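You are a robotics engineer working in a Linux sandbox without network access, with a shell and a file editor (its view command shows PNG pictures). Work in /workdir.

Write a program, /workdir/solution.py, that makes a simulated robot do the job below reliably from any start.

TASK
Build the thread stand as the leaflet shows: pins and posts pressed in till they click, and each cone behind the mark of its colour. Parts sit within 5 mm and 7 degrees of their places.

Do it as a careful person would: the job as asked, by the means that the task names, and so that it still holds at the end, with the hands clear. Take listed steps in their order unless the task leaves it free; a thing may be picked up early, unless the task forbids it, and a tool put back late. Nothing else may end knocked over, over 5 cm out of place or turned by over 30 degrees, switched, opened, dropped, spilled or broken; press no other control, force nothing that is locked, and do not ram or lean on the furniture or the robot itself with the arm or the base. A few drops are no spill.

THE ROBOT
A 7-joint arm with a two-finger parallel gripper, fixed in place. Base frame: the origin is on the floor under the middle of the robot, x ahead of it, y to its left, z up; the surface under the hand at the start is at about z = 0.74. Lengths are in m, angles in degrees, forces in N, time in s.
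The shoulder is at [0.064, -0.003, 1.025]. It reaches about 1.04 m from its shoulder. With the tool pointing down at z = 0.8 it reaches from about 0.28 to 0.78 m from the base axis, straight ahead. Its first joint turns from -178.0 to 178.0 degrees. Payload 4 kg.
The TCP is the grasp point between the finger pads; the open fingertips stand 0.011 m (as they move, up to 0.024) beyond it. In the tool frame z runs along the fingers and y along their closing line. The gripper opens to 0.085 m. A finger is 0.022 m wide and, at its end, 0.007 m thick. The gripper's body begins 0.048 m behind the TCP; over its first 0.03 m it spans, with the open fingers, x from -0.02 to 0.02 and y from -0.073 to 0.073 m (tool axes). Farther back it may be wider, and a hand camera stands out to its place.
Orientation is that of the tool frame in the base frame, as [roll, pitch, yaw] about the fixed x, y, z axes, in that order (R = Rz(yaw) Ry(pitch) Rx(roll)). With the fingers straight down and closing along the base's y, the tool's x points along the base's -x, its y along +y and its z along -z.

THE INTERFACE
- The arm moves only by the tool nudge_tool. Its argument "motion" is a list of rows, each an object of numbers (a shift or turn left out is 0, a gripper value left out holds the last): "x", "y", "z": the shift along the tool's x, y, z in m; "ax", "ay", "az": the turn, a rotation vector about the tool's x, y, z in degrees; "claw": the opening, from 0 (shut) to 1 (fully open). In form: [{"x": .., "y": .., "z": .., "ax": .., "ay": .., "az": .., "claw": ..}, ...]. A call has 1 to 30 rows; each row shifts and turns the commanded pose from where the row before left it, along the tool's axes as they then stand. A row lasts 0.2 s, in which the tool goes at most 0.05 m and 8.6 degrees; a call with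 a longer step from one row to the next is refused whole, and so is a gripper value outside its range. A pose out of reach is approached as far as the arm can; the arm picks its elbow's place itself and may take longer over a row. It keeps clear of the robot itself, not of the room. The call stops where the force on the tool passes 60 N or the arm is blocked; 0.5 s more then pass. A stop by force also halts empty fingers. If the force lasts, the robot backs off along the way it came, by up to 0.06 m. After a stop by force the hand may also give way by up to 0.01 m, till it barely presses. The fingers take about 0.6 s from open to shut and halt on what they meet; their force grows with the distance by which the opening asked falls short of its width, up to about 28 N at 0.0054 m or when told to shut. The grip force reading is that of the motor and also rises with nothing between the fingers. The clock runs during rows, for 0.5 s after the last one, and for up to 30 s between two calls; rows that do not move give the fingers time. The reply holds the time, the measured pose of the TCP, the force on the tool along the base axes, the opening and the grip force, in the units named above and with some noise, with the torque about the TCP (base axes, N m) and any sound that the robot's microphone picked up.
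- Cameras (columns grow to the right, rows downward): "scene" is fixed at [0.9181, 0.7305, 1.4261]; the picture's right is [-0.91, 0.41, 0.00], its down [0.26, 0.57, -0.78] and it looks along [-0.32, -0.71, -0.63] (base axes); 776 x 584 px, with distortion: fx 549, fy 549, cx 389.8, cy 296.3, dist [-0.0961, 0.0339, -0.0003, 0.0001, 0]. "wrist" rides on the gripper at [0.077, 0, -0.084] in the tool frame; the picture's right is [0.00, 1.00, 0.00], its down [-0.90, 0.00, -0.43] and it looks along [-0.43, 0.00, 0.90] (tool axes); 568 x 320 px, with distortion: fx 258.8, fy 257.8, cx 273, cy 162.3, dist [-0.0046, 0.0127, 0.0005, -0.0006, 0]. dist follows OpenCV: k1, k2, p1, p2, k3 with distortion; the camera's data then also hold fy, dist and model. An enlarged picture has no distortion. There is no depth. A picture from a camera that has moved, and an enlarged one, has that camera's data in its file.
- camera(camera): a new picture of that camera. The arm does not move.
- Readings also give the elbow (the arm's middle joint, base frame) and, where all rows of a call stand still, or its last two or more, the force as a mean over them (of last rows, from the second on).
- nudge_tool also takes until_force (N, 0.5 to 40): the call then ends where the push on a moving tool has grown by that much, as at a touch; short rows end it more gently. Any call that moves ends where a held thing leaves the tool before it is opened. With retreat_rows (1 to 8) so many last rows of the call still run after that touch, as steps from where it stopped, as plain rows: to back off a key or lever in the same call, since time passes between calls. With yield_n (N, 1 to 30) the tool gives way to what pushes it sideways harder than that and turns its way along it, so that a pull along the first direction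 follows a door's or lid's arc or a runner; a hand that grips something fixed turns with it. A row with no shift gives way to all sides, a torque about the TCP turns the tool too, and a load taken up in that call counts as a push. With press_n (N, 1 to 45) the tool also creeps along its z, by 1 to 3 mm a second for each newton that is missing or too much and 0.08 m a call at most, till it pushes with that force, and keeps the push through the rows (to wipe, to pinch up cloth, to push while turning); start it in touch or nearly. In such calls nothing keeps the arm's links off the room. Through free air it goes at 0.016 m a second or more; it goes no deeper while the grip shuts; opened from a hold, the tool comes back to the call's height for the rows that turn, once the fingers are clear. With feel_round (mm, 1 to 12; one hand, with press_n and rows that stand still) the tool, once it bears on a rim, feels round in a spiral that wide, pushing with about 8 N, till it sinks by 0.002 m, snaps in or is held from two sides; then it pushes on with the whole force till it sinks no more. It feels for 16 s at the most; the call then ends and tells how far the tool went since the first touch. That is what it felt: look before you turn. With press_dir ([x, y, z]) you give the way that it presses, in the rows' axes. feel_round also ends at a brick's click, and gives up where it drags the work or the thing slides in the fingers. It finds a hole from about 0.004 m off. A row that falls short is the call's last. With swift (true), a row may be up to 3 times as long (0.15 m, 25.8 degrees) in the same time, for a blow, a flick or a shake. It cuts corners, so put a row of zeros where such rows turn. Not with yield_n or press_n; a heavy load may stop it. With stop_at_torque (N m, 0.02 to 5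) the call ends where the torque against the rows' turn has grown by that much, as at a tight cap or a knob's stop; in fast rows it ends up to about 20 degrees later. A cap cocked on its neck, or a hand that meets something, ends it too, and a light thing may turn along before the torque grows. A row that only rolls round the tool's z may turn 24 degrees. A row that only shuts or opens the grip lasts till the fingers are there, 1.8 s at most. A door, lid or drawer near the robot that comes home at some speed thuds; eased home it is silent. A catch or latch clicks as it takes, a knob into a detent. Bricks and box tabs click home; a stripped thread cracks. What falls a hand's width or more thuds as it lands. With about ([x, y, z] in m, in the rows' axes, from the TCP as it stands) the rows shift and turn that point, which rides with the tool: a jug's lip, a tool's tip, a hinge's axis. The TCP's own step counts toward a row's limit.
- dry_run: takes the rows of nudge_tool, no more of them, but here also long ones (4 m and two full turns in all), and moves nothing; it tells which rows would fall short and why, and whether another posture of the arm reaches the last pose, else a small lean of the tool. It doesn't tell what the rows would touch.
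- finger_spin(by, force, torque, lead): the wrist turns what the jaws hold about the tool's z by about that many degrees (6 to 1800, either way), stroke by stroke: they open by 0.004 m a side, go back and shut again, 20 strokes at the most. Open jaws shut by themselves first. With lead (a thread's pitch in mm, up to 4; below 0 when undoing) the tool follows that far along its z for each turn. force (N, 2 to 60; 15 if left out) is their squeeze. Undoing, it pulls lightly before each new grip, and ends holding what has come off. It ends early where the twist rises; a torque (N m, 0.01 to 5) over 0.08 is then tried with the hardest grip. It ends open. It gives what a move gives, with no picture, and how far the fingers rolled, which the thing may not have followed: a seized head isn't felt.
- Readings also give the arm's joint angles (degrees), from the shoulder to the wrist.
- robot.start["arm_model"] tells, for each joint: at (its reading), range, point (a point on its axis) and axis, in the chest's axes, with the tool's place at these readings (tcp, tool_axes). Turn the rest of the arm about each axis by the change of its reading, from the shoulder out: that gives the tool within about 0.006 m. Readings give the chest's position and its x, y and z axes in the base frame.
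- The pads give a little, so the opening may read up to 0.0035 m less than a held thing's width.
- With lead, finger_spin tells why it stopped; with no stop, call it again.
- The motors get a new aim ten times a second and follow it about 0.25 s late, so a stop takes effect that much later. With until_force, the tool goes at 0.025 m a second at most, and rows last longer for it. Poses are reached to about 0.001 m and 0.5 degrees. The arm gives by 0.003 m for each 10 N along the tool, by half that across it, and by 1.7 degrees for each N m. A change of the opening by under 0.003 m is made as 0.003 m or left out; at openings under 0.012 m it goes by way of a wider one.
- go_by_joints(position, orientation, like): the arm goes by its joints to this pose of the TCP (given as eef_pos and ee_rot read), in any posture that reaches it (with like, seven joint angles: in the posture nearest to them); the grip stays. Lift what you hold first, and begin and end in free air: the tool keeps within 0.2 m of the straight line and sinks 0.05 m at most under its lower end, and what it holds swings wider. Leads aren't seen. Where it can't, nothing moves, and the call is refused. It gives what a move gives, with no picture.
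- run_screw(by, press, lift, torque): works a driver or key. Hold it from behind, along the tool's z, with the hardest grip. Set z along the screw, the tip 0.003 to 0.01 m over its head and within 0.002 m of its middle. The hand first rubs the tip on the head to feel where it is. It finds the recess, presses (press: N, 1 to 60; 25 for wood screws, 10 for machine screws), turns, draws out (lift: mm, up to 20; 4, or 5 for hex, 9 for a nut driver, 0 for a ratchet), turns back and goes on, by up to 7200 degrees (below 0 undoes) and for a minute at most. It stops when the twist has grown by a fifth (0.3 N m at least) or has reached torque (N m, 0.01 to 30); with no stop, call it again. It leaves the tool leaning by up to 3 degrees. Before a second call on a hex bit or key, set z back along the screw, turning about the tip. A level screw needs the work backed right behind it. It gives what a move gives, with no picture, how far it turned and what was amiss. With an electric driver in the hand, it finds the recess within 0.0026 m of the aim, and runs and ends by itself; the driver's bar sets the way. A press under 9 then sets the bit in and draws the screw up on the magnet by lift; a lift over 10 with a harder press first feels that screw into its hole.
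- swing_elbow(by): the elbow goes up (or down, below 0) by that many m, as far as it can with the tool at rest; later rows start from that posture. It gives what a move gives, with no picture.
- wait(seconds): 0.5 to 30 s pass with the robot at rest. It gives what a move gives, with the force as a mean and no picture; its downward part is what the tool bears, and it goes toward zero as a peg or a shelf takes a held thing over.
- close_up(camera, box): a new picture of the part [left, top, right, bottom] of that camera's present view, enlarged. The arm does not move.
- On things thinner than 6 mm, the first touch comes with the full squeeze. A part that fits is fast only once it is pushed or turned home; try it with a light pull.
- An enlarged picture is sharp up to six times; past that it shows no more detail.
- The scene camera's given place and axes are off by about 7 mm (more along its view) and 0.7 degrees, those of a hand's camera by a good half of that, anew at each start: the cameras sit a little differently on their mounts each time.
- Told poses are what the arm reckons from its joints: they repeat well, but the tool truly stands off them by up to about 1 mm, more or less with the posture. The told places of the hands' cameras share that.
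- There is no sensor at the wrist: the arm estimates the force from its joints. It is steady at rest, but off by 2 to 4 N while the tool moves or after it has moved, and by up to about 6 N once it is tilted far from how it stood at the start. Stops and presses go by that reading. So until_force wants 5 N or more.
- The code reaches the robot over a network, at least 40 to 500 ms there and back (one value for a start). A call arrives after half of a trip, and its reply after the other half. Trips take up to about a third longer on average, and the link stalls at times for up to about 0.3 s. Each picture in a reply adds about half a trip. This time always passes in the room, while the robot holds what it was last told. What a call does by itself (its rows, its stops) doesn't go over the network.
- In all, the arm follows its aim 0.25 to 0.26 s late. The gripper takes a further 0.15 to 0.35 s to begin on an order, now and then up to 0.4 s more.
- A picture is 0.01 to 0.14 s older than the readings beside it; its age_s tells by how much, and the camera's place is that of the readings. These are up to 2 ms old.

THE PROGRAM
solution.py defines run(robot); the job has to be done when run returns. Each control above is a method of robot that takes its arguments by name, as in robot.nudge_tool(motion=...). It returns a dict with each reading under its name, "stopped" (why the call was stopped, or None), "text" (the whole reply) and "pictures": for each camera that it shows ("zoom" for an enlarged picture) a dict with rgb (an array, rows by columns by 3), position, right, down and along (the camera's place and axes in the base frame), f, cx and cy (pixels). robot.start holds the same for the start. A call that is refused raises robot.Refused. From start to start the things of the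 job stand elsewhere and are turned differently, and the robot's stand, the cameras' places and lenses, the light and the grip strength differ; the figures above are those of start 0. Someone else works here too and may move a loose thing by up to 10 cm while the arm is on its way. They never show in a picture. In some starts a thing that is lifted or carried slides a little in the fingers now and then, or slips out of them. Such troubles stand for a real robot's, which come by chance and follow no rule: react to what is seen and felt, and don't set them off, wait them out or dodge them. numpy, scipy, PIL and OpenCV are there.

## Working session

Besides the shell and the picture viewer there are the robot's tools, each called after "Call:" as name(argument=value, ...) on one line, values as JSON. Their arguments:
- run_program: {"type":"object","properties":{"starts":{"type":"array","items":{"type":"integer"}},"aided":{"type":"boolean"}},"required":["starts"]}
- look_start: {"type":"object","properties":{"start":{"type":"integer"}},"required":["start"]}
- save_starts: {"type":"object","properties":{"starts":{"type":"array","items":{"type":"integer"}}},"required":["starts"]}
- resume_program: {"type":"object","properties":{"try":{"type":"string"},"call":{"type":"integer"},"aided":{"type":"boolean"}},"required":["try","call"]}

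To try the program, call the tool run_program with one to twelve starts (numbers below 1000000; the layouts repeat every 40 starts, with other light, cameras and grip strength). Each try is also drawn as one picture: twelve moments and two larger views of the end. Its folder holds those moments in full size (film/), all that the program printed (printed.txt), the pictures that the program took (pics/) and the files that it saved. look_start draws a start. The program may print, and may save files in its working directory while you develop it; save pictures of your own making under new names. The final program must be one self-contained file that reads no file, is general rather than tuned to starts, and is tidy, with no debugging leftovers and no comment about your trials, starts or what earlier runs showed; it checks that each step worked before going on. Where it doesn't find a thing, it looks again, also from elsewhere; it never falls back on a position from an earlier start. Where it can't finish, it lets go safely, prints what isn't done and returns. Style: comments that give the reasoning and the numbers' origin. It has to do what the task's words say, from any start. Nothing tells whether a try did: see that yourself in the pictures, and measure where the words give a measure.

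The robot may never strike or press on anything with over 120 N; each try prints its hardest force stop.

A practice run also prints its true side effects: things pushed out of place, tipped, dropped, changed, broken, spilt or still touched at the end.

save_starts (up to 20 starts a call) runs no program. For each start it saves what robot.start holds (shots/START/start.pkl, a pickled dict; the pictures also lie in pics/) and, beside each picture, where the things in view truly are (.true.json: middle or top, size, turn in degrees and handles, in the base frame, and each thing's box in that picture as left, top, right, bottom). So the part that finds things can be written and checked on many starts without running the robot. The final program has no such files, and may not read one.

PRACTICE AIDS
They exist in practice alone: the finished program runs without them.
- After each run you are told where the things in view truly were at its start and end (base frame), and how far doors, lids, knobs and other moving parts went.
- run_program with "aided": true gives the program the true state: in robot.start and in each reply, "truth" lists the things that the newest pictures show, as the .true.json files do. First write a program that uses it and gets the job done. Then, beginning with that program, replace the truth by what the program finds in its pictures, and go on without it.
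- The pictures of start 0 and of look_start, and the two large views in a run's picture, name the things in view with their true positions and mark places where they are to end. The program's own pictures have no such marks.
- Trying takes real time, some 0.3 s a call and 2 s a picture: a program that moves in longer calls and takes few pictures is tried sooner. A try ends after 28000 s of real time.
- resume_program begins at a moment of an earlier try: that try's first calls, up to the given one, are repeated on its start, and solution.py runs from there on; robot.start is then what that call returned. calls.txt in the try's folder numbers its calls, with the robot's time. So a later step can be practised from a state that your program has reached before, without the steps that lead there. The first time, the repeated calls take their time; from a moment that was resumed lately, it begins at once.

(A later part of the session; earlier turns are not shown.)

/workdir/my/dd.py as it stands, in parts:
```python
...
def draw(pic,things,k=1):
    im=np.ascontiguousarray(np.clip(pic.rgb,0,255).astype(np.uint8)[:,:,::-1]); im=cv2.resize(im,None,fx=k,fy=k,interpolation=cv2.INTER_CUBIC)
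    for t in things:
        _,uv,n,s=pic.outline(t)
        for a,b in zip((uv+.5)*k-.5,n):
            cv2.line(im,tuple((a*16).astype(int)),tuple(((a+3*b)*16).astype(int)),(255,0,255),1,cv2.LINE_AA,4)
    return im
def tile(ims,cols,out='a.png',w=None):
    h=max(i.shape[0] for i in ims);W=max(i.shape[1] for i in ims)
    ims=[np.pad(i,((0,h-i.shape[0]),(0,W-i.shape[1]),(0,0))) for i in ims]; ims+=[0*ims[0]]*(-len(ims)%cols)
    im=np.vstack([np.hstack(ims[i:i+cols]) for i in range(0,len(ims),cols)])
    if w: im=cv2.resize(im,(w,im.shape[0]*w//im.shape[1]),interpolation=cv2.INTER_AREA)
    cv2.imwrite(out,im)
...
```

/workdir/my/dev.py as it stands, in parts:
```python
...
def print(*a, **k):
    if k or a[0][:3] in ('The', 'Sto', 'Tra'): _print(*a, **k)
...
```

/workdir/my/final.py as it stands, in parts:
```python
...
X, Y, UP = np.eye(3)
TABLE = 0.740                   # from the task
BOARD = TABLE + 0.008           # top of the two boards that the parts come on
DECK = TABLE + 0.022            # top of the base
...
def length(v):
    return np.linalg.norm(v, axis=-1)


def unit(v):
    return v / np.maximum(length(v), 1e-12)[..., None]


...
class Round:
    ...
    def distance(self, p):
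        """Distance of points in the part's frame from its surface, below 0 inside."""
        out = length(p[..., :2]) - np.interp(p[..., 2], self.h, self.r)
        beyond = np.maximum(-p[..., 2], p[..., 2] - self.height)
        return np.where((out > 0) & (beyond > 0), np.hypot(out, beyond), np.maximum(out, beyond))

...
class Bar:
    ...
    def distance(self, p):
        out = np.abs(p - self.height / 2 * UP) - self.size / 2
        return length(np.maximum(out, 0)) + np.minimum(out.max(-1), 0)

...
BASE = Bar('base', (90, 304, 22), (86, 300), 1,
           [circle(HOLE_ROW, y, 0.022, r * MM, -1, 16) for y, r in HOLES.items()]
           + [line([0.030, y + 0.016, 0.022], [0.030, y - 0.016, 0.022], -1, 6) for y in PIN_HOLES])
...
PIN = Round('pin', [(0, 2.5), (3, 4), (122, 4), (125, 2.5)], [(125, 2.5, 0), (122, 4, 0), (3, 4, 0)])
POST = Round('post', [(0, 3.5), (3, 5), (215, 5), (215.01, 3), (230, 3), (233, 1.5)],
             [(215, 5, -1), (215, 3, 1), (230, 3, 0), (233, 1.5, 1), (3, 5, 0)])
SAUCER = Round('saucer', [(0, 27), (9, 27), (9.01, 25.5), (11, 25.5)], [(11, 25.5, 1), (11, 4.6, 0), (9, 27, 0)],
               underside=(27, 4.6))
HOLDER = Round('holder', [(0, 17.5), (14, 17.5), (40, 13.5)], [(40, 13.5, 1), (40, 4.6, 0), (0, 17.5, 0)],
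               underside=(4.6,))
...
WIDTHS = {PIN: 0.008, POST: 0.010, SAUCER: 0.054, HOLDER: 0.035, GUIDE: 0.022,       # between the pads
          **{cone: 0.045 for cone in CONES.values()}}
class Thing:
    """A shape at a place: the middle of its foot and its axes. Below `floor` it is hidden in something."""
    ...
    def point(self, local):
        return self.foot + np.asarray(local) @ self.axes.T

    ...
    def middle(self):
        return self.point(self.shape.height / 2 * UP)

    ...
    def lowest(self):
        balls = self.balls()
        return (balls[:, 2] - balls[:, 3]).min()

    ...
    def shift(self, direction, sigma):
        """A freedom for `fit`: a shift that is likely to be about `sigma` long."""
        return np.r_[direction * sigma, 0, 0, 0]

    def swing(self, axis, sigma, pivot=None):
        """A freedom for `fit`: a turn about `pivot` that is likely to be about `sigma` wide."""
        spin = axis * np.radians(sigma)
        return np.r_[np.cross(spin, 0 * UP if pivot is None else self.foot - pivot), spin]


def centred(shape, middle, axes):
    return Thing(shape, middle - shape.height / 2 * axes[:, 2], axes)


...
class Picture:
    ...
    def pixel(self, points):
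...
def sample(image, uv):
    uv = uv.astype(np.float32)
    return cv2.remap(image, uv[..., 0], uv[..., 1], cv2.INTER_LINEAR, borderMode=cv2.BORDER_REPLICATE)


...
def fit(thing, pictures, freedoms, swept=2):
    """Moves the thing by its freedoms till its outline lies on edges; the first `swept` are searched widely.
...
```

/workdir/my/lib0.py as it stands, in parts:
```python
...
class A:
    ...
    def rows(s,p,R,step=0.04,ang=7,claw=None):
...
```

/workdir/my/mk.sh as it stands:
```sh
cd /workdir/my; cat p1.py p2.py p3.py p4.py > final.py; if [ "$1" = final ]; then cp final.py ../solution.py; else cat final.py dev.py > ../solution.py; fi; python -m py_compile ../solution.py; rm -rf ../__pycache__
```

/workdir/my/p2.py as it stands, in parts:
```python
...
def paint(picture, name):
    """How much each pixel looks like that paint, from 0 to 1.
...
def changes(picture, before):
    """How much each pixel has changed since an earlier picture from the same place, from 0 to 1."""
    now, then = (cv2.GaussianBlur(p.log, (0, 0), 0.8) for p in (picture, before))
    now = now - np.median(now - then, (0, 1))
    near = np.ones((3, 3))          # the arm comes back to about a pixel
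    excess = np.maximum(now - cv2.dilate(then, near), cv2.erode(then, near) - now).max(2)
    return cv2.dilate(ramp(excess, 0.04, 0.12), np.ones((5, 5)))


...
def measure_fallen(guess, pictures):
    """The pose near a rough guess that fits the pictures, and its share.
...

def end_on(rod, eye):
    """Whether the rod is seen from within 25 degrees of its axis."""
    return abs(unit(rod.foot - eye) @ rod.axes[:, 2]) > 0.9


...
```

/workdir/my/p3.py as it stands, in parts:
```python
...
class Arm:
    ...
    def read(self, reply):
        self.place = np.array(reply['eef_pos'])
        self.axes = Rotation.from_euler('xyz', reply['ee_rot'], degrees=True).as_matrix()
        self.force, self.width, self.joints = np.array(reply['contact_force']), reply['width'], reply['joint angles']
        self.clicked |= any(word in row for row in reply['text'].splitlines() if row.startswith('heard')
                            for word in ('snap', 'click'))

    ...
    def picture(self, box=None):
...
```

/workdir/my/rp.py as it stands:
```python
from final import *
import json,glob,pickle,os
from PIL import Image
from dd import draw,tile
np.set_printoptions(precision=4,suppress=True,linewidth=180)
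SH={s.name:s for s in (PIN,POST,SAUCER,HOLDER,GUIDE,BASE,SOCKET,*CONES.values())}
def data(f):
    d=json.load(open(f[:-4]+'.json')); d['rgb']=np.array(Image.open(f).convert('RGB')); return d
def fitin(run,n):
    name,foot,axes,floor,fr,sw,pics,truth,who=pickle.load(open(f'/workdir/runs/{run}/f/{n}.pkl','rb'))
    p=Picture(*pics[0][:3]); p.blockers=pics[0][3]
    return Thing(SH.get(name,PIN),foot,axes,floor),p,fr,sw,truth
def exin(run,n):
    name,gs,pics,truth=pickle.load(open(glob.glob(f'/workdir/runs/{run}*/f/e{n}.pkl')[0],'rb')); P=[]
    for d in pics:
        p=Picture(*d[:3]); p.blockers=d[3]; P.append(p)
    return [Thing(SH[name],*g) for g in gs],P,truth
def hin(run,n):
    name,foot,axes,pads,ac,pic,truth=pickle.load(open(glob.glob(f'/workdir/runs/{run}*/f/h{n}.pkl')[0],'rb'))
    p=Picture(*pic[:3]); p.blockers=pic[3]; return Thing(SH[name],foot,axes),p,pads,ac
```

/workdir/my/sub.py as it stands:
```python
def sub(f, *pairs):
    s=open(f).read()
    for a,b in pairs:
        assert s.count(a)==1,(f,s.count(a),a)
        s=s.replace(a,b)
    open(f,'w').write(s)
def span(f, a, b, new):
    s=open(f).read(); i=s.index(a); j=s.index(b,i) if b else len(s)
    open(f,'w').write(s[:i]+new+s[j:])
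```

View /workdir/my/a.png

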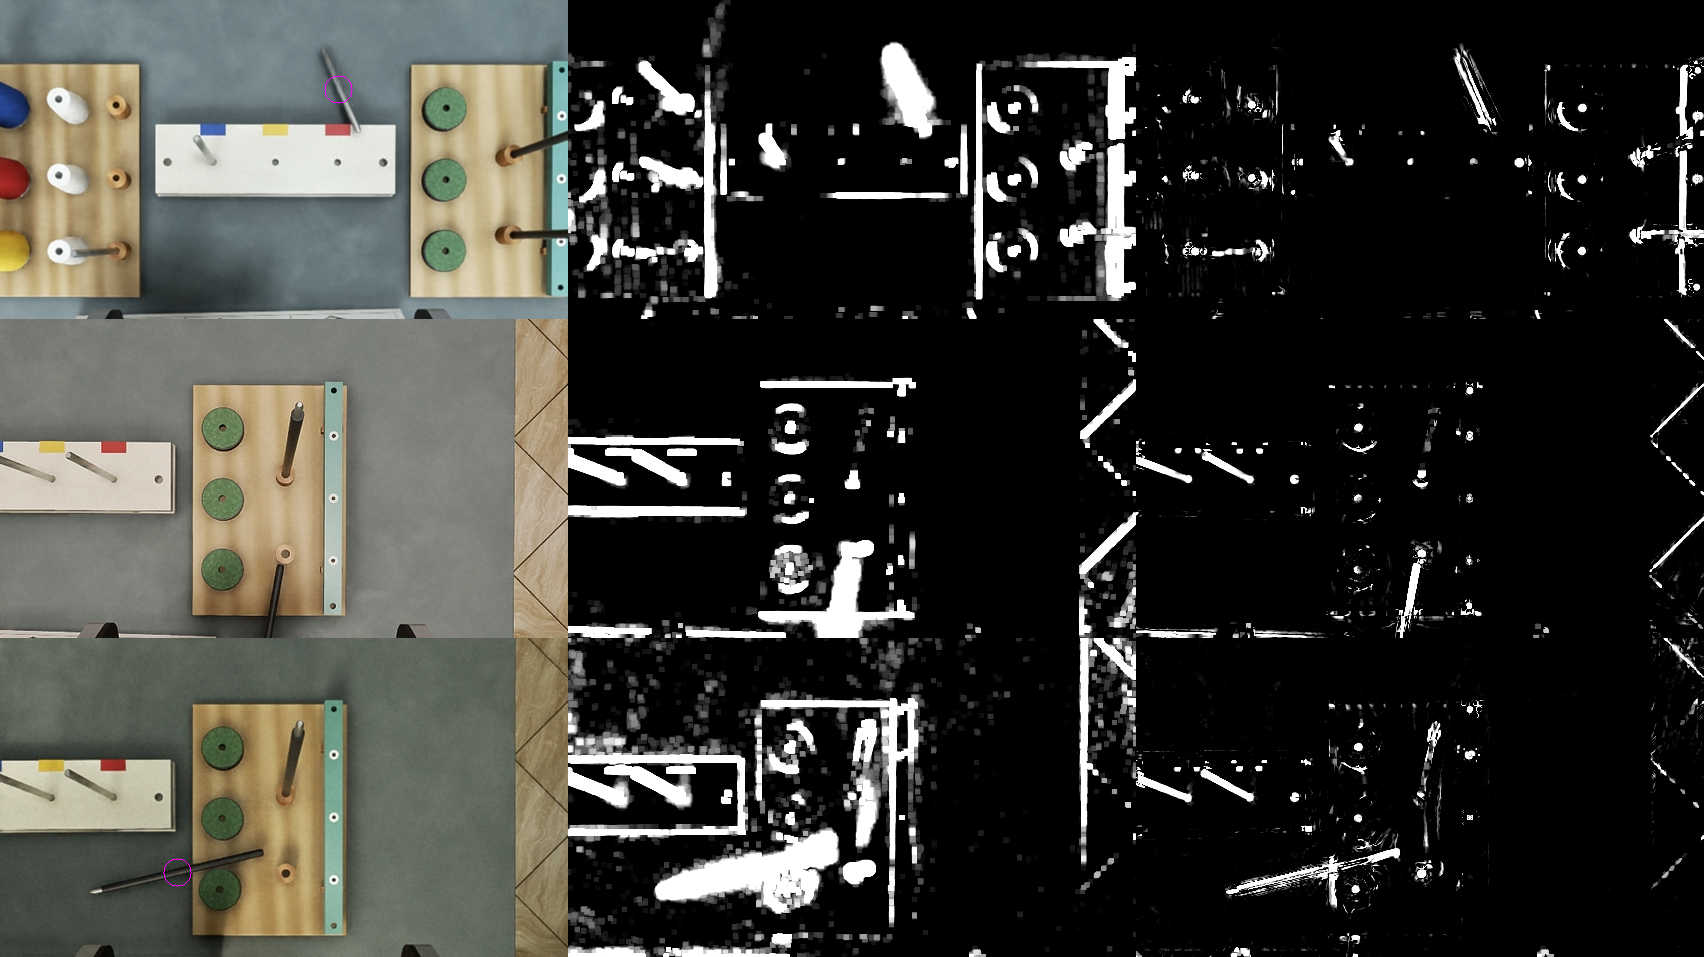

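```bash
cd /workdir/my; grep -a ' examine ' /workdir/runs/033_start2/log.txt | head -12| cut -c1-150; echo; grep -a ' examine ' /workdir/runs/033_start7/log.txt | head -12| cut -c1-150;  echo; grep -a ' examine ' /workdir/runs/033_start5/log.txt | sed -n 2,11p| cut -c1-150; cat dd.py | head -20
```

```text
  153 c92  e40 examine pin False 0.00 0.00 1 [ 0.5757 -0.3592  0.748 ] lean 90 err [-198.3 -267.2   -8. ] tilt 102
  155 c94  e41 examine pin False 0.00 0.00 1 [ 0.6342 -0.3592  0.748 ] lean 90 err [-139.8 -267.2   -8. ] tilt 102
  157 c96  e42 examine pin False 0.00 0.00 1 [ 0.7437 -0.3592  0.748 ] lean 90 err [ -30.3 -267.2   -8. ] tilt 102
  173 c104  e43 examine pin False 0.00 0.00 3 [ 0.7716 -0.0909  0.7485] lean 101 err [-2.4  1.1 -7.5] tilt 102
  180 c106  e44 examine pin False 0.26 0.22 1 [ 0.5197 -0.6442  0.7464] lean 93 err [-254.3 -552.2   -9.6] tilt 102
  183 c108  e45 examine pin False 0.20 0.26 1 [ 0.6967 -0.6519  0.7455] lean 91 err [ -77.3 -559.9  -10.5] tilt 102
  208 c119  e52 examine pin False 0.40 0.42 3 [ 0.7859 -0.0855  0.7541] lean 78 err [11.9  6.5 -1.9] tilt 102
  215 c121  e53 examine pin False 0.28 0.19 1 [ 0.836  -0.0678  0.7471] lean 91 err [62.  24.2 -8.9] tilt 102
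  222 c123  e54 examine pin False 0.15 0.19 1 [0.717  0.5879 0.7465] lean 93 err [147.  400.9 -63.5] tilt 0
  301 c170  e84 examine pin False 0.00 0.00 1 [ 0.7051 -0.3586  0.748 ] lean 90 err [ -68.9 -266.6   -8. ] tilt 102
  302 c172  e85 examine pin False 0.00 0.00 1 [ 0.6346 -0.3586  0.748 ] lean 90 err [-139.4 -266.6   -8. ] tilt 102
  305 c174  e86 examine pin False 0.09 0.39 1 [ 0.7729 -0.3556  0.7488] lean 90 err [  -1.1 -263.6   -7.2] tilt 102

  242 c177  e69 examine post False 0.00 0.00 3 [ 0.5908 -0.1683  0.7431] lean 86 err [-0.2 -4.3 -7.9] tilt 94
  256 c183  e70 examine post False 0.00 0.00 3 [ 0.5757 -0.1031  0.7378] lean 86 err [-15.3  60.9 -13.2] tilt 94
  269 c189  e71 examine post False 0.48 0.47 3 [ 0.6086 -0.2452  0.7471] lean 93 err [ 17.6 -81.2  -3.9] tilt 94
  293 c206  e91 examine post False 0.00 0.00 3 [ 0.5895 -0.1628  0.7409] lean 87 err [ -1.5   1.2 -10.1] tilt 94
  305 c212  e92 examine post False 0.30 3 [ 0.6375 -0.358   0.7597] lean 94 err [ -52.5  -53.  -104.3] tilt 0
  309 c214  e93 examine post False 0.22 0.35 1 [ 0.715  -0.3609  0.7424] lean 104 err [  25.   -55.9 -121.6] tilt 0
  332 c227  e105 examine post False 0.00 0.00 3 [ 0.5642 -0.0538  0.7338] lean 87 err [-26.8 110.2 -17.2] tilt 94
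  425 c296  e164 examine post False 0.00 0.00 3 [ 0.5898 -0.1661  0.744 ] lean 86 err [-1.2 -2.1 -7. ] tilt 94
  430 c298  e165 examine post False 0.06 0.17 1 [ 0.6942 -0.3725  0.7496] lean 90 err [ 103.2 -208.5   -1.4] tilt 94
  442 c304  e166 examine post False 0.00 0.00 3 [ 0.5733 -0.0947  0.7354] lean 86 err [-17.7  69.3 -15.6] tilt 94
  466 c317  e178 examine post False 0.00 0.00 3 [ 0.5745 -0.0996  0.7376] lean 86 err [-16.5  64.4 -13.4] tilt 94
  485 c329  e187 examine post False 0.00 0.00 3 [ 0.5903 -0.1676  0.7432] lean 94 err [-0.7 -3.6 -7.8] tilt 94

  349 c204  e73 examine post False 0.00 0.00 3 [ 0.4891 -0.2848  0.7439] lean 94 err [27.1 -4.8 -6.1] tilt 93
  363 c210  e74 examine post False 0.37 0.32 3 [ 0.5887 -0.2976  0.7619] lean 84 err [126.7 -17.6  11.9] tilt 93
  376 c216  e75 examine post False 0.30 3 [ 0.5972 -0.6471  0.7608] lean 91 err [ -92.8 -342.1 -103.2] tilt 0
  398 c229  e93 examine post False 0.24 0.01 1 [ 0.6246 -0.3581  0.7522] lean 93 err [ -65.4  -53.1 -111.8] tilt 0
  402 c231  e94 examine post False 0.26 0.20 1 [ 0.7013 -0.3563  0.7481] lean 89 err [  11.3  -51.3 -115.9] tilt 0
  405 c233  e95 examine post False 0.05 0.28 1 [ 0.5297 -0.3536  0.7491] lean 90 err [ 67.7 -73.6  -0.9] tilt 93
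  518 c302  e161 examine post False 0.00 0.02 1 [ 0.6791 -0.3583  0.749 ] lean 90 err [217.1 -78.3  -1. ] tilt 93
  521 c304  e162 examine post False 0.35 0.29 1 [ 0.7696 -0.3556  0.7472] lean 91 err [307.6 -75.6  -2.8] tilt 93
  534 c310  e163 examine post False 0.00 0.00 3 [ 0.4646 -0.2811  0.743 ] lean 93 err [ 2.6 -1.1 -7. ] tilt 93
  573 c326  e181 examine post False 0.00 0.00 3 [ 0.488  -0.2849  0.7442] lean 87 err [26.  -4.9 -5.8] tilt 93
from p1 import *
import pickle,glob
np.set_printoptions(precision=4,suppress=True,linewidth=160)
def load(p): return pickle.load(open(p,'rb'))
def draw(pic,things,k=1):
    im=np.ascontiguousarray(np.clip(pic.rgb,0,255).astype(np.uint8)[:,:,::-1]); im=cv2.resize(im,None,fx=k,fy=k,interpolation=cv2.INTER_CUBIC)
    for t in things:
        _,uv,n,s=pic.outline(t)
        for a,b in zip((uv+.5)*k-.5,n):
            cv2.line(im,tuple((a*16).astype(int)),tuple(((a+3*b)*16).astype(int)),(255,0,255),1,cv2.LINE_AA,4)
    return im
def tile(ims,cols,out='a.png',w=None):
    h=max(i.shape[0] for i in ims);W=max(i.shape[1] for i in ims)
    ims=[np.pad(i,((0,h-i.shape[0]),(0,W-i.shape[1]),(0,0))) for i in ims]; ims+=[0*ims[0]]*(-len(ims)%cols)
    im=np.vstack([np.hstack(ims[i:i+cols]) for i in range(0,len(ims),cols)])
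    if w: im=cv2.resize(im,(w,im.shape[0]*w//im.shape[1]),interpolation=cv2.INTER_AREA)
    cv2.imwrite(out,im)
SH={'spool pin':PIN,'tall post':POST,'felted saucer':SAUCER,'cone holder':HOLDER,'thread guide':GUIDE,'thread stand base':BASE,**{c+' overlocker cone':s for c,s in CONES.items()}}
def things(truth): return [Thing(SH[t['name']],[*t['centre'][:2],t['foot_top_z'][0]],turn((t['yaw']-90)*UP)) for t in truth]
def flat(t,s=.002): return [t.shift(X,s),t.shift(Y,s)]+([t.swing(UP,1)] if isinstance(t.shape,Bar) else [])
```

```bash
cd /workdir/my; cat > d19.py <<'E'
from rp import *
import sys
ims=[]
for a in sys.argv[1:]:
    r,n=a.split(':'); G,P,tr=exin(r,n); R=[measure_fallen(g,P) for g in G]; t,q=max(R,key=lambda r:r[1]); print(a,t.middle,t.lean,q)
    ims+=[draw(p,[t]) for p in P]
tile(ims,3)
E
python d19.py 033_start7:69 033_start2:43 033_start5:163
```

```text
033_start7:69 [ 0.5908 -0.1683  0.7431] 86.4275660617707 0.0
033_start2:43 [ 0.7737 -0.0906  0.7484] 75.99165604218808 0.0
033_start5:163 [ 0.4793 -0.2836  0.7438] 87.04061087015046 0.0
```

View /workdir/my/a.png

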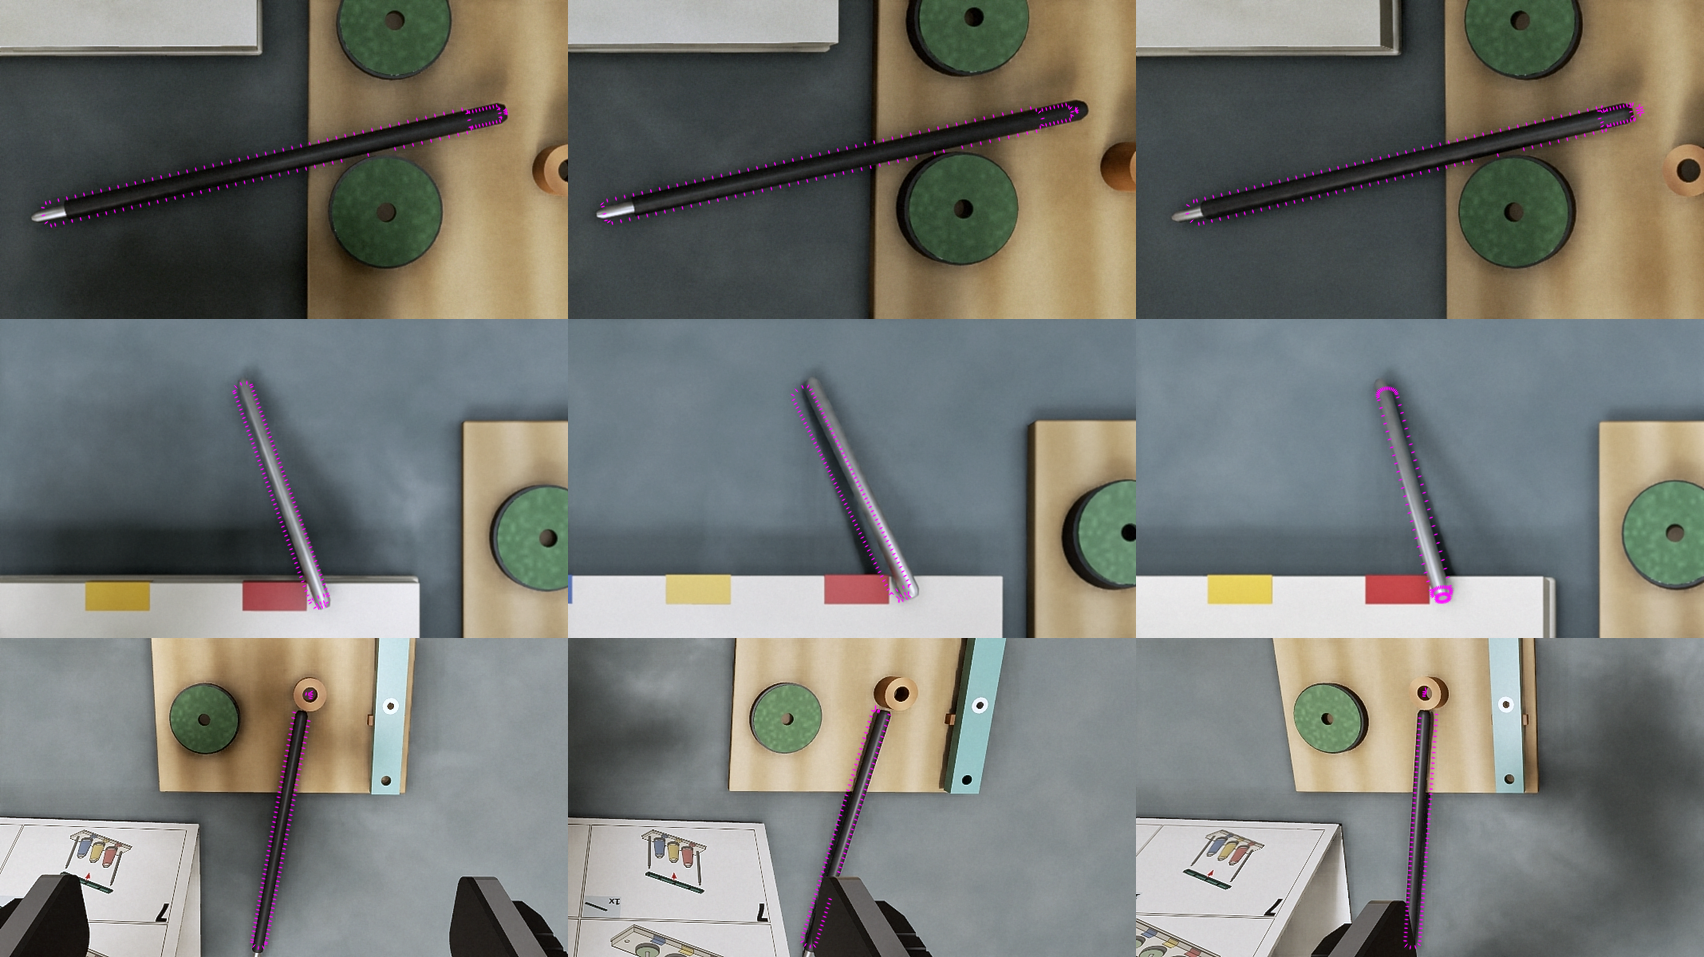

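```bash
cd /workdir/runs; python - <<'E'
import glob,re,os,collections
n=0;rows=[]
for d in sorted(glob.glob('0[123]*_start*')):
    try: L=open(d+'/log.txt',errors='ignore').read().splitlines()
    except: continue
    full=sum(' install ' in l and '!!' not in l for l in L)
    n+=full
    for i,l in enumerate(L):
        if 'slipped out' in l and not any('INJECTED' in k for k in L[max(i-3,0):i]):
            prev=[k for k in L[:i] if re.search(r' f\d+ measure_(loose|rod)',k)]
            tk=[k for k in L[:i] if ' take ' in k and '!!' not in k]
            rows.append((d,l.split()[0],l.split()[3],' '.join(prev[-1].split()[4:6]) if prev else '', tk[-1].split()[0] if tk else ''))
print(n,'installs');
for r in rows: print(*r)
E
```

```text
719 installs
018_start101 402 insert yellow cone 
019_start120 556 insert guide q 
022_start200 520 insert yellow cone 518
022_start208 217 insert saucer q 215
022_start208 507 insert red cone 505
022_start210 475 insert red cone 471
023_start208 230 insert saucer q 228
024_start214 404 insert red cone 403
024_start216 677 insert guide q 675
030_start2 193 insert pin q 190
032_start5 1230 insert pin q 1032
```

```bash
cd /workdir/my; mkdir -p bak5; cp p?.py bak5/; cat > ed14.py <<'E'
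from sub import sub as _s, span
sub = lambda f, a, b: _s(f, (a, b))
sub('p2.py', "near = np.ones((3, 3))          # the arm comes back to about a pixel", "near = np.ones((5, 5))          # the arm comes back to about two pixels")
sub('p2.py', '''def end_on(rod, eye):''', '''def laid_down(rod, picture, things):
    """The rod as it comes to rest on what is under it: the table, a board, or the things."""
    spine, along = rod.point(rod.shape.spine), unit(rod.axes[:, 2] * [1, 1, 0])
    beside = picture.pixel(spine + np.outer((0.012, -0.012), np.cross(along, UP))[:, None])
    ground = np.where(sample(paint(picture, 'wood'), beside).mean(0) > 0.4, BOARD, TABLE)
    for z in np.arange(BOARD, DECK + 0.001, 0.001):
        ground[np.min([t.distance(spine * [1, 1, 0] + (z - 0.0001) * UP) for t in things], 0) < 0] = z
    # Of the slopes at which it clears all that, it takes the one that has its middle lowest.
    slopes = np.linspace(-0.4, 0.4, 161)
    heights = (ground + WIDTHS[rod.shape] / 2 - np.outer(slopes, (spine - rod.middle) @ along)).max(1)
    best = np.argmin(heights + 0.001 * np.abs(slopes))
    axis, across = unit(along + slopes[best] * UP), np.cross(UP, along)
    return centred(rod.shape, np.r_[rod.middle[:2], heights[best]], np.c_[across, np.cross(axis, across), axis])


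def measure_lying_rod(rod, pictures, things):
    """As `measure_fallen`. But a rod's shadow looks much like it, so its height comes from what it lies on."""
    spin = np.degrees(0.008 / rod.shape.height)
    for wide in (1, 0.4):
        rod = laid_down(rod, pictures[0], things)
        across, along = rod.axes[:, 0], rod.axes[:, 2]
        rod, _ = fit(rod, pictures[:1], [rod.shift(across, 0.0045 * wide), rod.swing(UP, spin * wide, rod.middle)])
        rod, _ = fit(rod, pictures[:1], [rod.shift(along, 0.05 * rod.shape.height), rod.shift(across, 0.0005)], swept=1)
    rod = laid_down(rod, pictures[0], things)
    return fit(rod, pictures, [rod.shift(across, 0.001), rod.shift(along, 0.002), rod.shift(UP, 0.0005),
                               rod.swing(UP, 0.3, rod.middle)])


def end_on(rod, eye):''')
E
python ed14.py; sh mk.sh
cat > d20.py <<'E'
from rp import *
from multiprocessing import Pool
import re,sys
N={'spool pin':PIN,'tall post':POST,'felted saucer':SAUCER,'cone holder':HOLDER,'thread stand base':BASE}
def one(a):
    run,n,last=a; G,P,tr=exin(run,n); sh=G[0].shape
    if not G[0].lying: return
    things=[Thing(N[t['name']],np.array(t['centre'])-N[t['name']].height/2*UP) for t in tr if t['name'] in ('felted saucer','thread stand base')]
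    if not any(t.shape is BASE for t in things): things.append(Thing(BASE,[.688,-.01,TABLE]))
    R1=[measure_lying_rod(g,P[:1],things) for g in G]; q1=max(r[1] for r in R1)
    t,q=max((measure_lying_rod(g,P,things) for g in G),key=lambda r:r[1])
    T=[k for k in tr if N.get(k['name']) is sh and 45<k['tilt']<135]
    if T:
        k=min(T,key=lambda k:length(t.middle-k['centre'])); e=(t.middle-k['centre'])*1e3; e=np.array([e@unit(t.axes[:,2]*[1,1,0]),e@t.axes[:,0],e[2]]); true=abs(e[1])<8 and abs(e[0])<120
    else: true=False
    return sh.name,true,'%s:%d %.2f/%.2f'%(run[1:3]+'_'+run[9:],n,q1,q)+(' e%.0f,%.0f,%.0f l%.0f/%d'%(*e,abs(t.lean-90),abs(k['tilt']-90)) if true else ''),max(q1 if len(P)==1 else q,0)
J=[]
for d in sorted(glob.glob('/workdir/runs/03[0-3]_*')):
    for m in re.finditer(r' e(\d+) examine (pin|post) \w+ ([\d. ]+?) (\d) \[',open(d+'/log.txt',errors='ignore').read()):
        if m[4]=='3': J.append((os.path.basename(d),int(m[1]),m[3]))
print(len(J))
R=sorted(r for r in Pool().map(one,J) if r)
for k,g in itertools.groupby(R,lambda r:r[:2]):
    g=list(g)
    if k[1]: print(*k,'; '.join(r[2] for r in g))
    else: print(*k,len(g),'; '.join(r[2] for r in sorted(g,key=lambda r:-r[3])[:10]))
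E
time python d20.py
```

```text
Traceback (most recent call last):
  File "/workdir/my/d20.py", line 19, in <module>
    for m in re.finditer(r' e(\d+) examine (pin|post) \w+ ([\d. ]+?) (\d) \[',open(d+'/log.txt',errors='ignore').read()):
                                                                              ~~~~^^^^^^^^^^^^^^^^^^^^^^^^^^^^^^
FileNotFoundError: [Errno 2] No such file or directory: '/workdir/runs/031_start2/log.txt'

real	0m0.468s
user	0m0.552s
sys	0m0.065s
```

```bash
cd /workdir/my; sed -i "s/03\[0-3\]_/03[023]_/" d20.py; time python d20.py
```

```text
98
pin False 12 30_5:67 0.52/0.51; 32_5:193 0.50/0.50; 33_3:48 0.46/0.39; 30_3:54 0.58/0.39; 30_2:130 0.54/0.38; 30_5:69 0.59/0.32; 32_5:178 0.59/0.30; 32_5:219 0.58/0.30; 30_5:114 0.57/0.30; 30_2:118 0.54/0.29
pin True 30_2:102 0.75/0.69 e0,0,0 l0/0; 30_2:116 0.78/0.66 e-1,-0,0 l0/0; 30_2:128 0.79/0.62 e0,0,0 l0/0; 30_2:129 0.62/0.43 e-35,1,-0 l0/0; 30_2:146 0.75/0.67 e-0,0,-0 l0/0; 30_2:159 0.77/0.64 e-3,0,0 l0/0; 30_2:170 0.79/0.60 e-11,0,0 l0/0; 30_2:171 0.67/0.62 e-12,-0,0 l0/0; 30_2:172 0.95/0.64 e1,0,1 l0/0; 30_2:183 0.79/0.66 e0,0,0 l0/0; 30_2:194 0.75/0.58 e-0,0,-0 l0/0; 30_2:207 0.77/0.68 e-0,-0,0 l0/0; 30_2:219 0.82/0.66 e1,-0,0 l0/0; 30_2:232 0.79/0.66 e0,-0,0 l0/0; 30_2:247 0.77/0.67 e-1,-0,-0 l0/0; 30_2:49 0.94/0.63 e1,0,1 l0/0; 30_2:63 0.77/0.64 e-1,-0,0 l0/0; 30_2:74 0.71/0.63 e0,0,0 l0/0; 30_2:77 0.76/0.68 e1,-0,0 l0/0; 30_2:91 0.77/0.68 e-0,0,0 l0/0; 30_3:43 0.54/0.32 e30,-1,-9 l5/14; 30_3:56 0.75/0.44 e-1,-1,-7 l6/14; 30_5:125 0.84/0.51 e18,1,-6 l10/3; 30_5:49 0.46/0.35 e48,1,-8 l7/3; 32_2:42 0.78/0.62 e-5,-0,-0 l0/0; 32_3:58 0.90/0.89 e1,0,-1 l0/0; 32_5:111 0.96/0.92 e-1,-0,0 l0/0; 32_5:132 0.71/0.44 e-3,6,0 l0/0; 32_5:179 0.51/0.44 e-1,-1,1 l0/0; 32_5:191 0.59/0.42 e1,-1,1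 l0/0; 32_5:192 0.40/0.30 e50,-1,-1 l0/0; 32_5:220 0.51/0.36 e-1,0,-0 l0/0; 32_5:238 0.56/0.39 e-0,0,0 l0/0; 32_5:283 0.94/0.81 e-0,-0,-1 l0/0; 33_2:100 0.46/0.29 e-45,-2,-12 l0/12; 33_2:117 0.64/0.38 e1,-0,1 l12/12; 33_2:141 0.70/0.39 e-2,-1,-0 l11/12; 33_2:43 0.69/0.37 e-1,-2,0 l11/12; 33_2:52 0.69/0.47 e-0,-2,1 l12/12; 33_2:87 0.65/0.44 e-2,-2,1 l11/12; 33_2:99 0.54/0.44 e-2,-1,-0 l11/12; 33_3:47 0.58/0.51 e0,-1,-0 l11/11; 33_3:49 0.56/0.53 e-3,-5,1 l12/11; 33_3:60 0.55/0.51 e-1,1,-1 l11/11; 33_5:47 0.90/0.66 e1,1,0 l0/0
post False 8 33_7:92 0.38/0.68; 33_7:263 0.54/0.35; 33_7:189 0.49/0.33; 33_5:74 0.47/0.30; 33_5:182 0.46/0.29; 33_5:223 0.48/0.29; 33_5:75 0.42/0.27; 33_7:297 0.41/0.23
post True 32_7:125 0.86/0.51 e5,1,1 l6/6; 32_7:90 0.86/0.45 e-4,-1,2 l6/6; 33_2:177 0.87/0.77 e16,-0,-0 l0/0; 33_3:108 0.91/0.87 e-1,-1,-0 l3/4; 33_5:163 0.93/0.59 e20,-0,1 l3/3; 33_5:181 0.97/0.62 e-5,0,1 l3/3; 33_5:222 0.92/0.60 e16,0,1 l3/3; 33_5:246 0.92/0.60 e18,-0,1 l3/3; 33_5:73 0.98/0.63 e21,0,1 l3/3; 33_7:105 0.56/0.28 e-109,-1,-6 l0/4; 33_7:164 0.80/0.52 e-2,1,0 l3/4; 33_7:166 0.66/0.39 e-62,0,-1 l2/4; 33_7:178 0.69/0.37 e-66,0,-1 l2/4; 33_7:187 0.78/0.45 e-0,-2,0 l3/4; 33_7:188 0.70/0.29 e-60,-1,-1 l2/4; 33_7:234 0.81/0.54 e-2,2,0 l3/4; 33_7:235 0.71/0.34 e-63,-0,-1 l2/4; 33_7:238 0.69/0.38 e-64,1,2 l0/4; 33_7:248 0.85/0.38 e-1,-3,0 l3/4; 33_7:249 0.73/0.42 e-55,-1,-1 l2/4; 33_7:252 0.66/0.33 e103,-3,2 l0/4; 33_7:262 0.82/0.42 e-16,1,2 l3/4; 33_7:264 0.71/0.35 e-63,-1,-1 l2/4; 33_7:283 0.82/0.52 e-2,3,0 l3/4; 33_7:284 0.78/0.33 e-44,-2,-1 l2/4; 33_7:298 0.81/0.42 e-36,-1,-1 l3/4; 33_7:341 0.81/0.46 e-2,1,1 l3/4; 33_7:342 0.65/0.39 e-65,-1,-1 l2/4; 33_7:345 0.68/0.37 e-66,3,2 l0/4; 33_7:69 0.82/0.40 e2,-4,1 l3/4; 33_7:70 0.75/0.42 e-47,-1,-1 l2/4; 33_7:71 0.70/0.36 e110,-2,2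 l0/4; 33_7:91 0.82/0.42 e-2,0,1 l3/4
real	4m11.467s
user	8m17.062s
sys	0m1.636s
```

```bash
cd /workdir/my; cat > d21.py <<'E'
from rp import *
from multiprocessing import Pool
import re,sys
N={'spool pin':PIN,'tall post':POST,'felted saucer':SAUCER,'cone holder':HOLDER,'thread stand base':BASE}
def mlr(rod, picture, things):
    for wide in (1, 0.4):
        rod = laid_down(rod, picture, things)
        across, along = rod.axes[:, 0], rod.axes[:, 2]
        span = rod.shape.height
        rod, _ = fit(rod, [picture], [rod.shift(across, 0.0045 * wide), rod.swing(UP, 0.5 * wide / span, rod.middle)])
        rod, share = fit(rod, [picture], [rod.shift(along, 0.15 * wide * span), rod.shift(across, 0.0005), rod.swing(UP, 0.2, rod.middle)], swept=1)
    return laid_down(rod, picture, things), share
def one(a):
    run,n,last=a; G,P,tr=exin(run,n); sh=G[0].shape
    if not G[0].lying: return
    things=[Thing(N[t['name']],np.array(t['centre'])-N[t['name']].height/2*UP) for t in tr if t['name'] in ('felted saucer','thread stand base')]
    if not any(t.shape is BASE for t in things): things.append(Thing(BASE,[.688,-.01,TABLE]))
    t,q=max((mlr(g,P[0],things) for g in G[:2 if sh is POST else 1]),key=lambda r:r[1])
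    qs=[fit(t,[p],[t.shift(t.axes[:,0],.001),t.swing(UP,.4,t.middle),t.shift(t.axes[:,2],.002)])[1] for p in P[1:]]
    T=[k for k in tr if N.get(k['name']) is sh and 45<k['tilt']<135]
    if T:
        k=min(T,key=lambda k:length(t.middle-k['centre'])); e=(t.middle-k['centre'])*1e3; e=np.array([e@unit(t.axes[:,2]*[1,1,0]),e@t.axes[:,0],e[2]]); true=abs(e[1])<8 and abs(e[0])<120
    else: true=False
    m=np.mean([q]+qs)
    return sh.name,true,'%s:%d %.0f/%.0f'%(run[1:3]+'_'+run[9:],n,q*100,m*100)+(' e%.0f,%.0f,%.0f'%(*e,) if true and length(e)>4 else ''),m
J=[]
for d in sorted(glob.glob('/workdir/runs/03[023]_*')):
    for m in re.finditer(r' e(\d+) examine (pin|post) \w+ ([\d. ]+?) (\d) \[',open(d+'/log.txt',errors='ignore').read()):
        if m[4]=='3' and not ('030_start2' in d and 63<int(m[1])<172): J.append((os.path.basename(d),int(m[1]),m[3]))
R=sorted(r for r in Pool().map(one,J) if r)
for k,g in itertools.groupby(R,lambda r:r[:2]):
    g=list(g)
    print(*k,len(g),'; '.join(r[2] for r in sorted(g,key=lambda r:-r[3])[:60 if k[1] else 8]))
E
time python d21.py
```

```text
pin False 10 32_3:47 62/56; 32_5:193 55/53; 30_3:54 56/52; 30_5:69 59/36; 32_5:55 55/33; 32_5:219 55/33; 32_5:178 54/32; 30_5:114 56/32
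pin True 34 32_5:111 96/94; 32_5:283 95/93; 32_3:58 90/89; 33_5:47 90/84; 30_2:172 95/83; 30_2:49 94/82; 30_5:125 81/79 e-5,-1,-3; 32_2:42 76/74; 30_2:232 77/71; 30_2:194 74/71; 30_2:183 82/70; 30_2:219 81/70; 30_2:207 75/69; 30_2:247 75/69; 30_2:63 69/68; 32_5:132 68/64 e-2,-6,0; 32_5:192 61/61 e-3,-4,0; 33_3:47 57/58; 30_5:49 80/57 e-21,-1,-6; 32_5:191 59/57; 33_3:60 51/54 e-9,-6,-1; 30_3:56 70/53 e-0,-0,-7; 32_5:238 53/53 e5,-3,0; 32_5:220 51/53; 32_5:179 53/52 e5,1,0; 33_2:43 70/52; 33_3:49 54/47; 33_2:141 49/46; 33_2:117 46/45; 33_2:52 67/45 e-12,-2,-1; 33_2:99 51/43; 33_2:87 46/36 e-6,6,-1; 33_2:100 43/36 e-45,-2,-12; 30_3:43 50/36 e25,2,-9
post False 7 33_7:92 70/63; 33_7:263 58/59; 33_7:189 57/58; 33_5:182 53/33; 33_5:74 50/33; 33_5:223 50/33; 33_5:75 46/28
post True 34 33_7:298 98/92; 33_3:108 91/87; 33_2:177 88/87 e15,-1,0; 33_7:248 86/82; 33_7:69 82/82; 33_7:283 82/82; 32_7:125 86/82; 33_7:238 82/82 e-27,2,2; 33_7:91 82/81; 33_7:164 80/81; 33_7:252 81/81 e-27,3,2; 33_7:187 78/80; 33_7:341 81/80; 33_7:234 82/80; 33_7:71 81/80 e-33,2,2; 33_7:262 81/79 e-12,2,2; 33_7:345 78/79 e-33,3,2; 33_7:70 80/77 e-30,-1,-0; 32_7:90 86/76; 33_7:284 81/75 e-41,-2,-1; 33_5:181 96/73 e-5,-0,1; 33_5:246 92/72 e-4,0,1; 33_7:178 79/72 e-47,-1,-1; 33_5:222 92/71 e-5,-0,1; 33_5:163 93/71 e20,-0,1; 33_5:73 97/71 e-7,-0,1; 33_7:188 75/71 e-46,-1,-1; 33_7:264 77/70 e-54,-2,-1; 33_7:235 74/68 e-51,-1,-1; 33_7:249 73/67 e-55,-2,-1; 33_7:166 67/63 e-63,-1,-1; 33_7:342 69/63 e-63,-2,-1; 33_7:105 61/49 e-104,-1,-6; 33_7:297 48/40 e-101,-2,-6
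real	1m30.700s
user	2m58.447s
sys	0m0.860s
```

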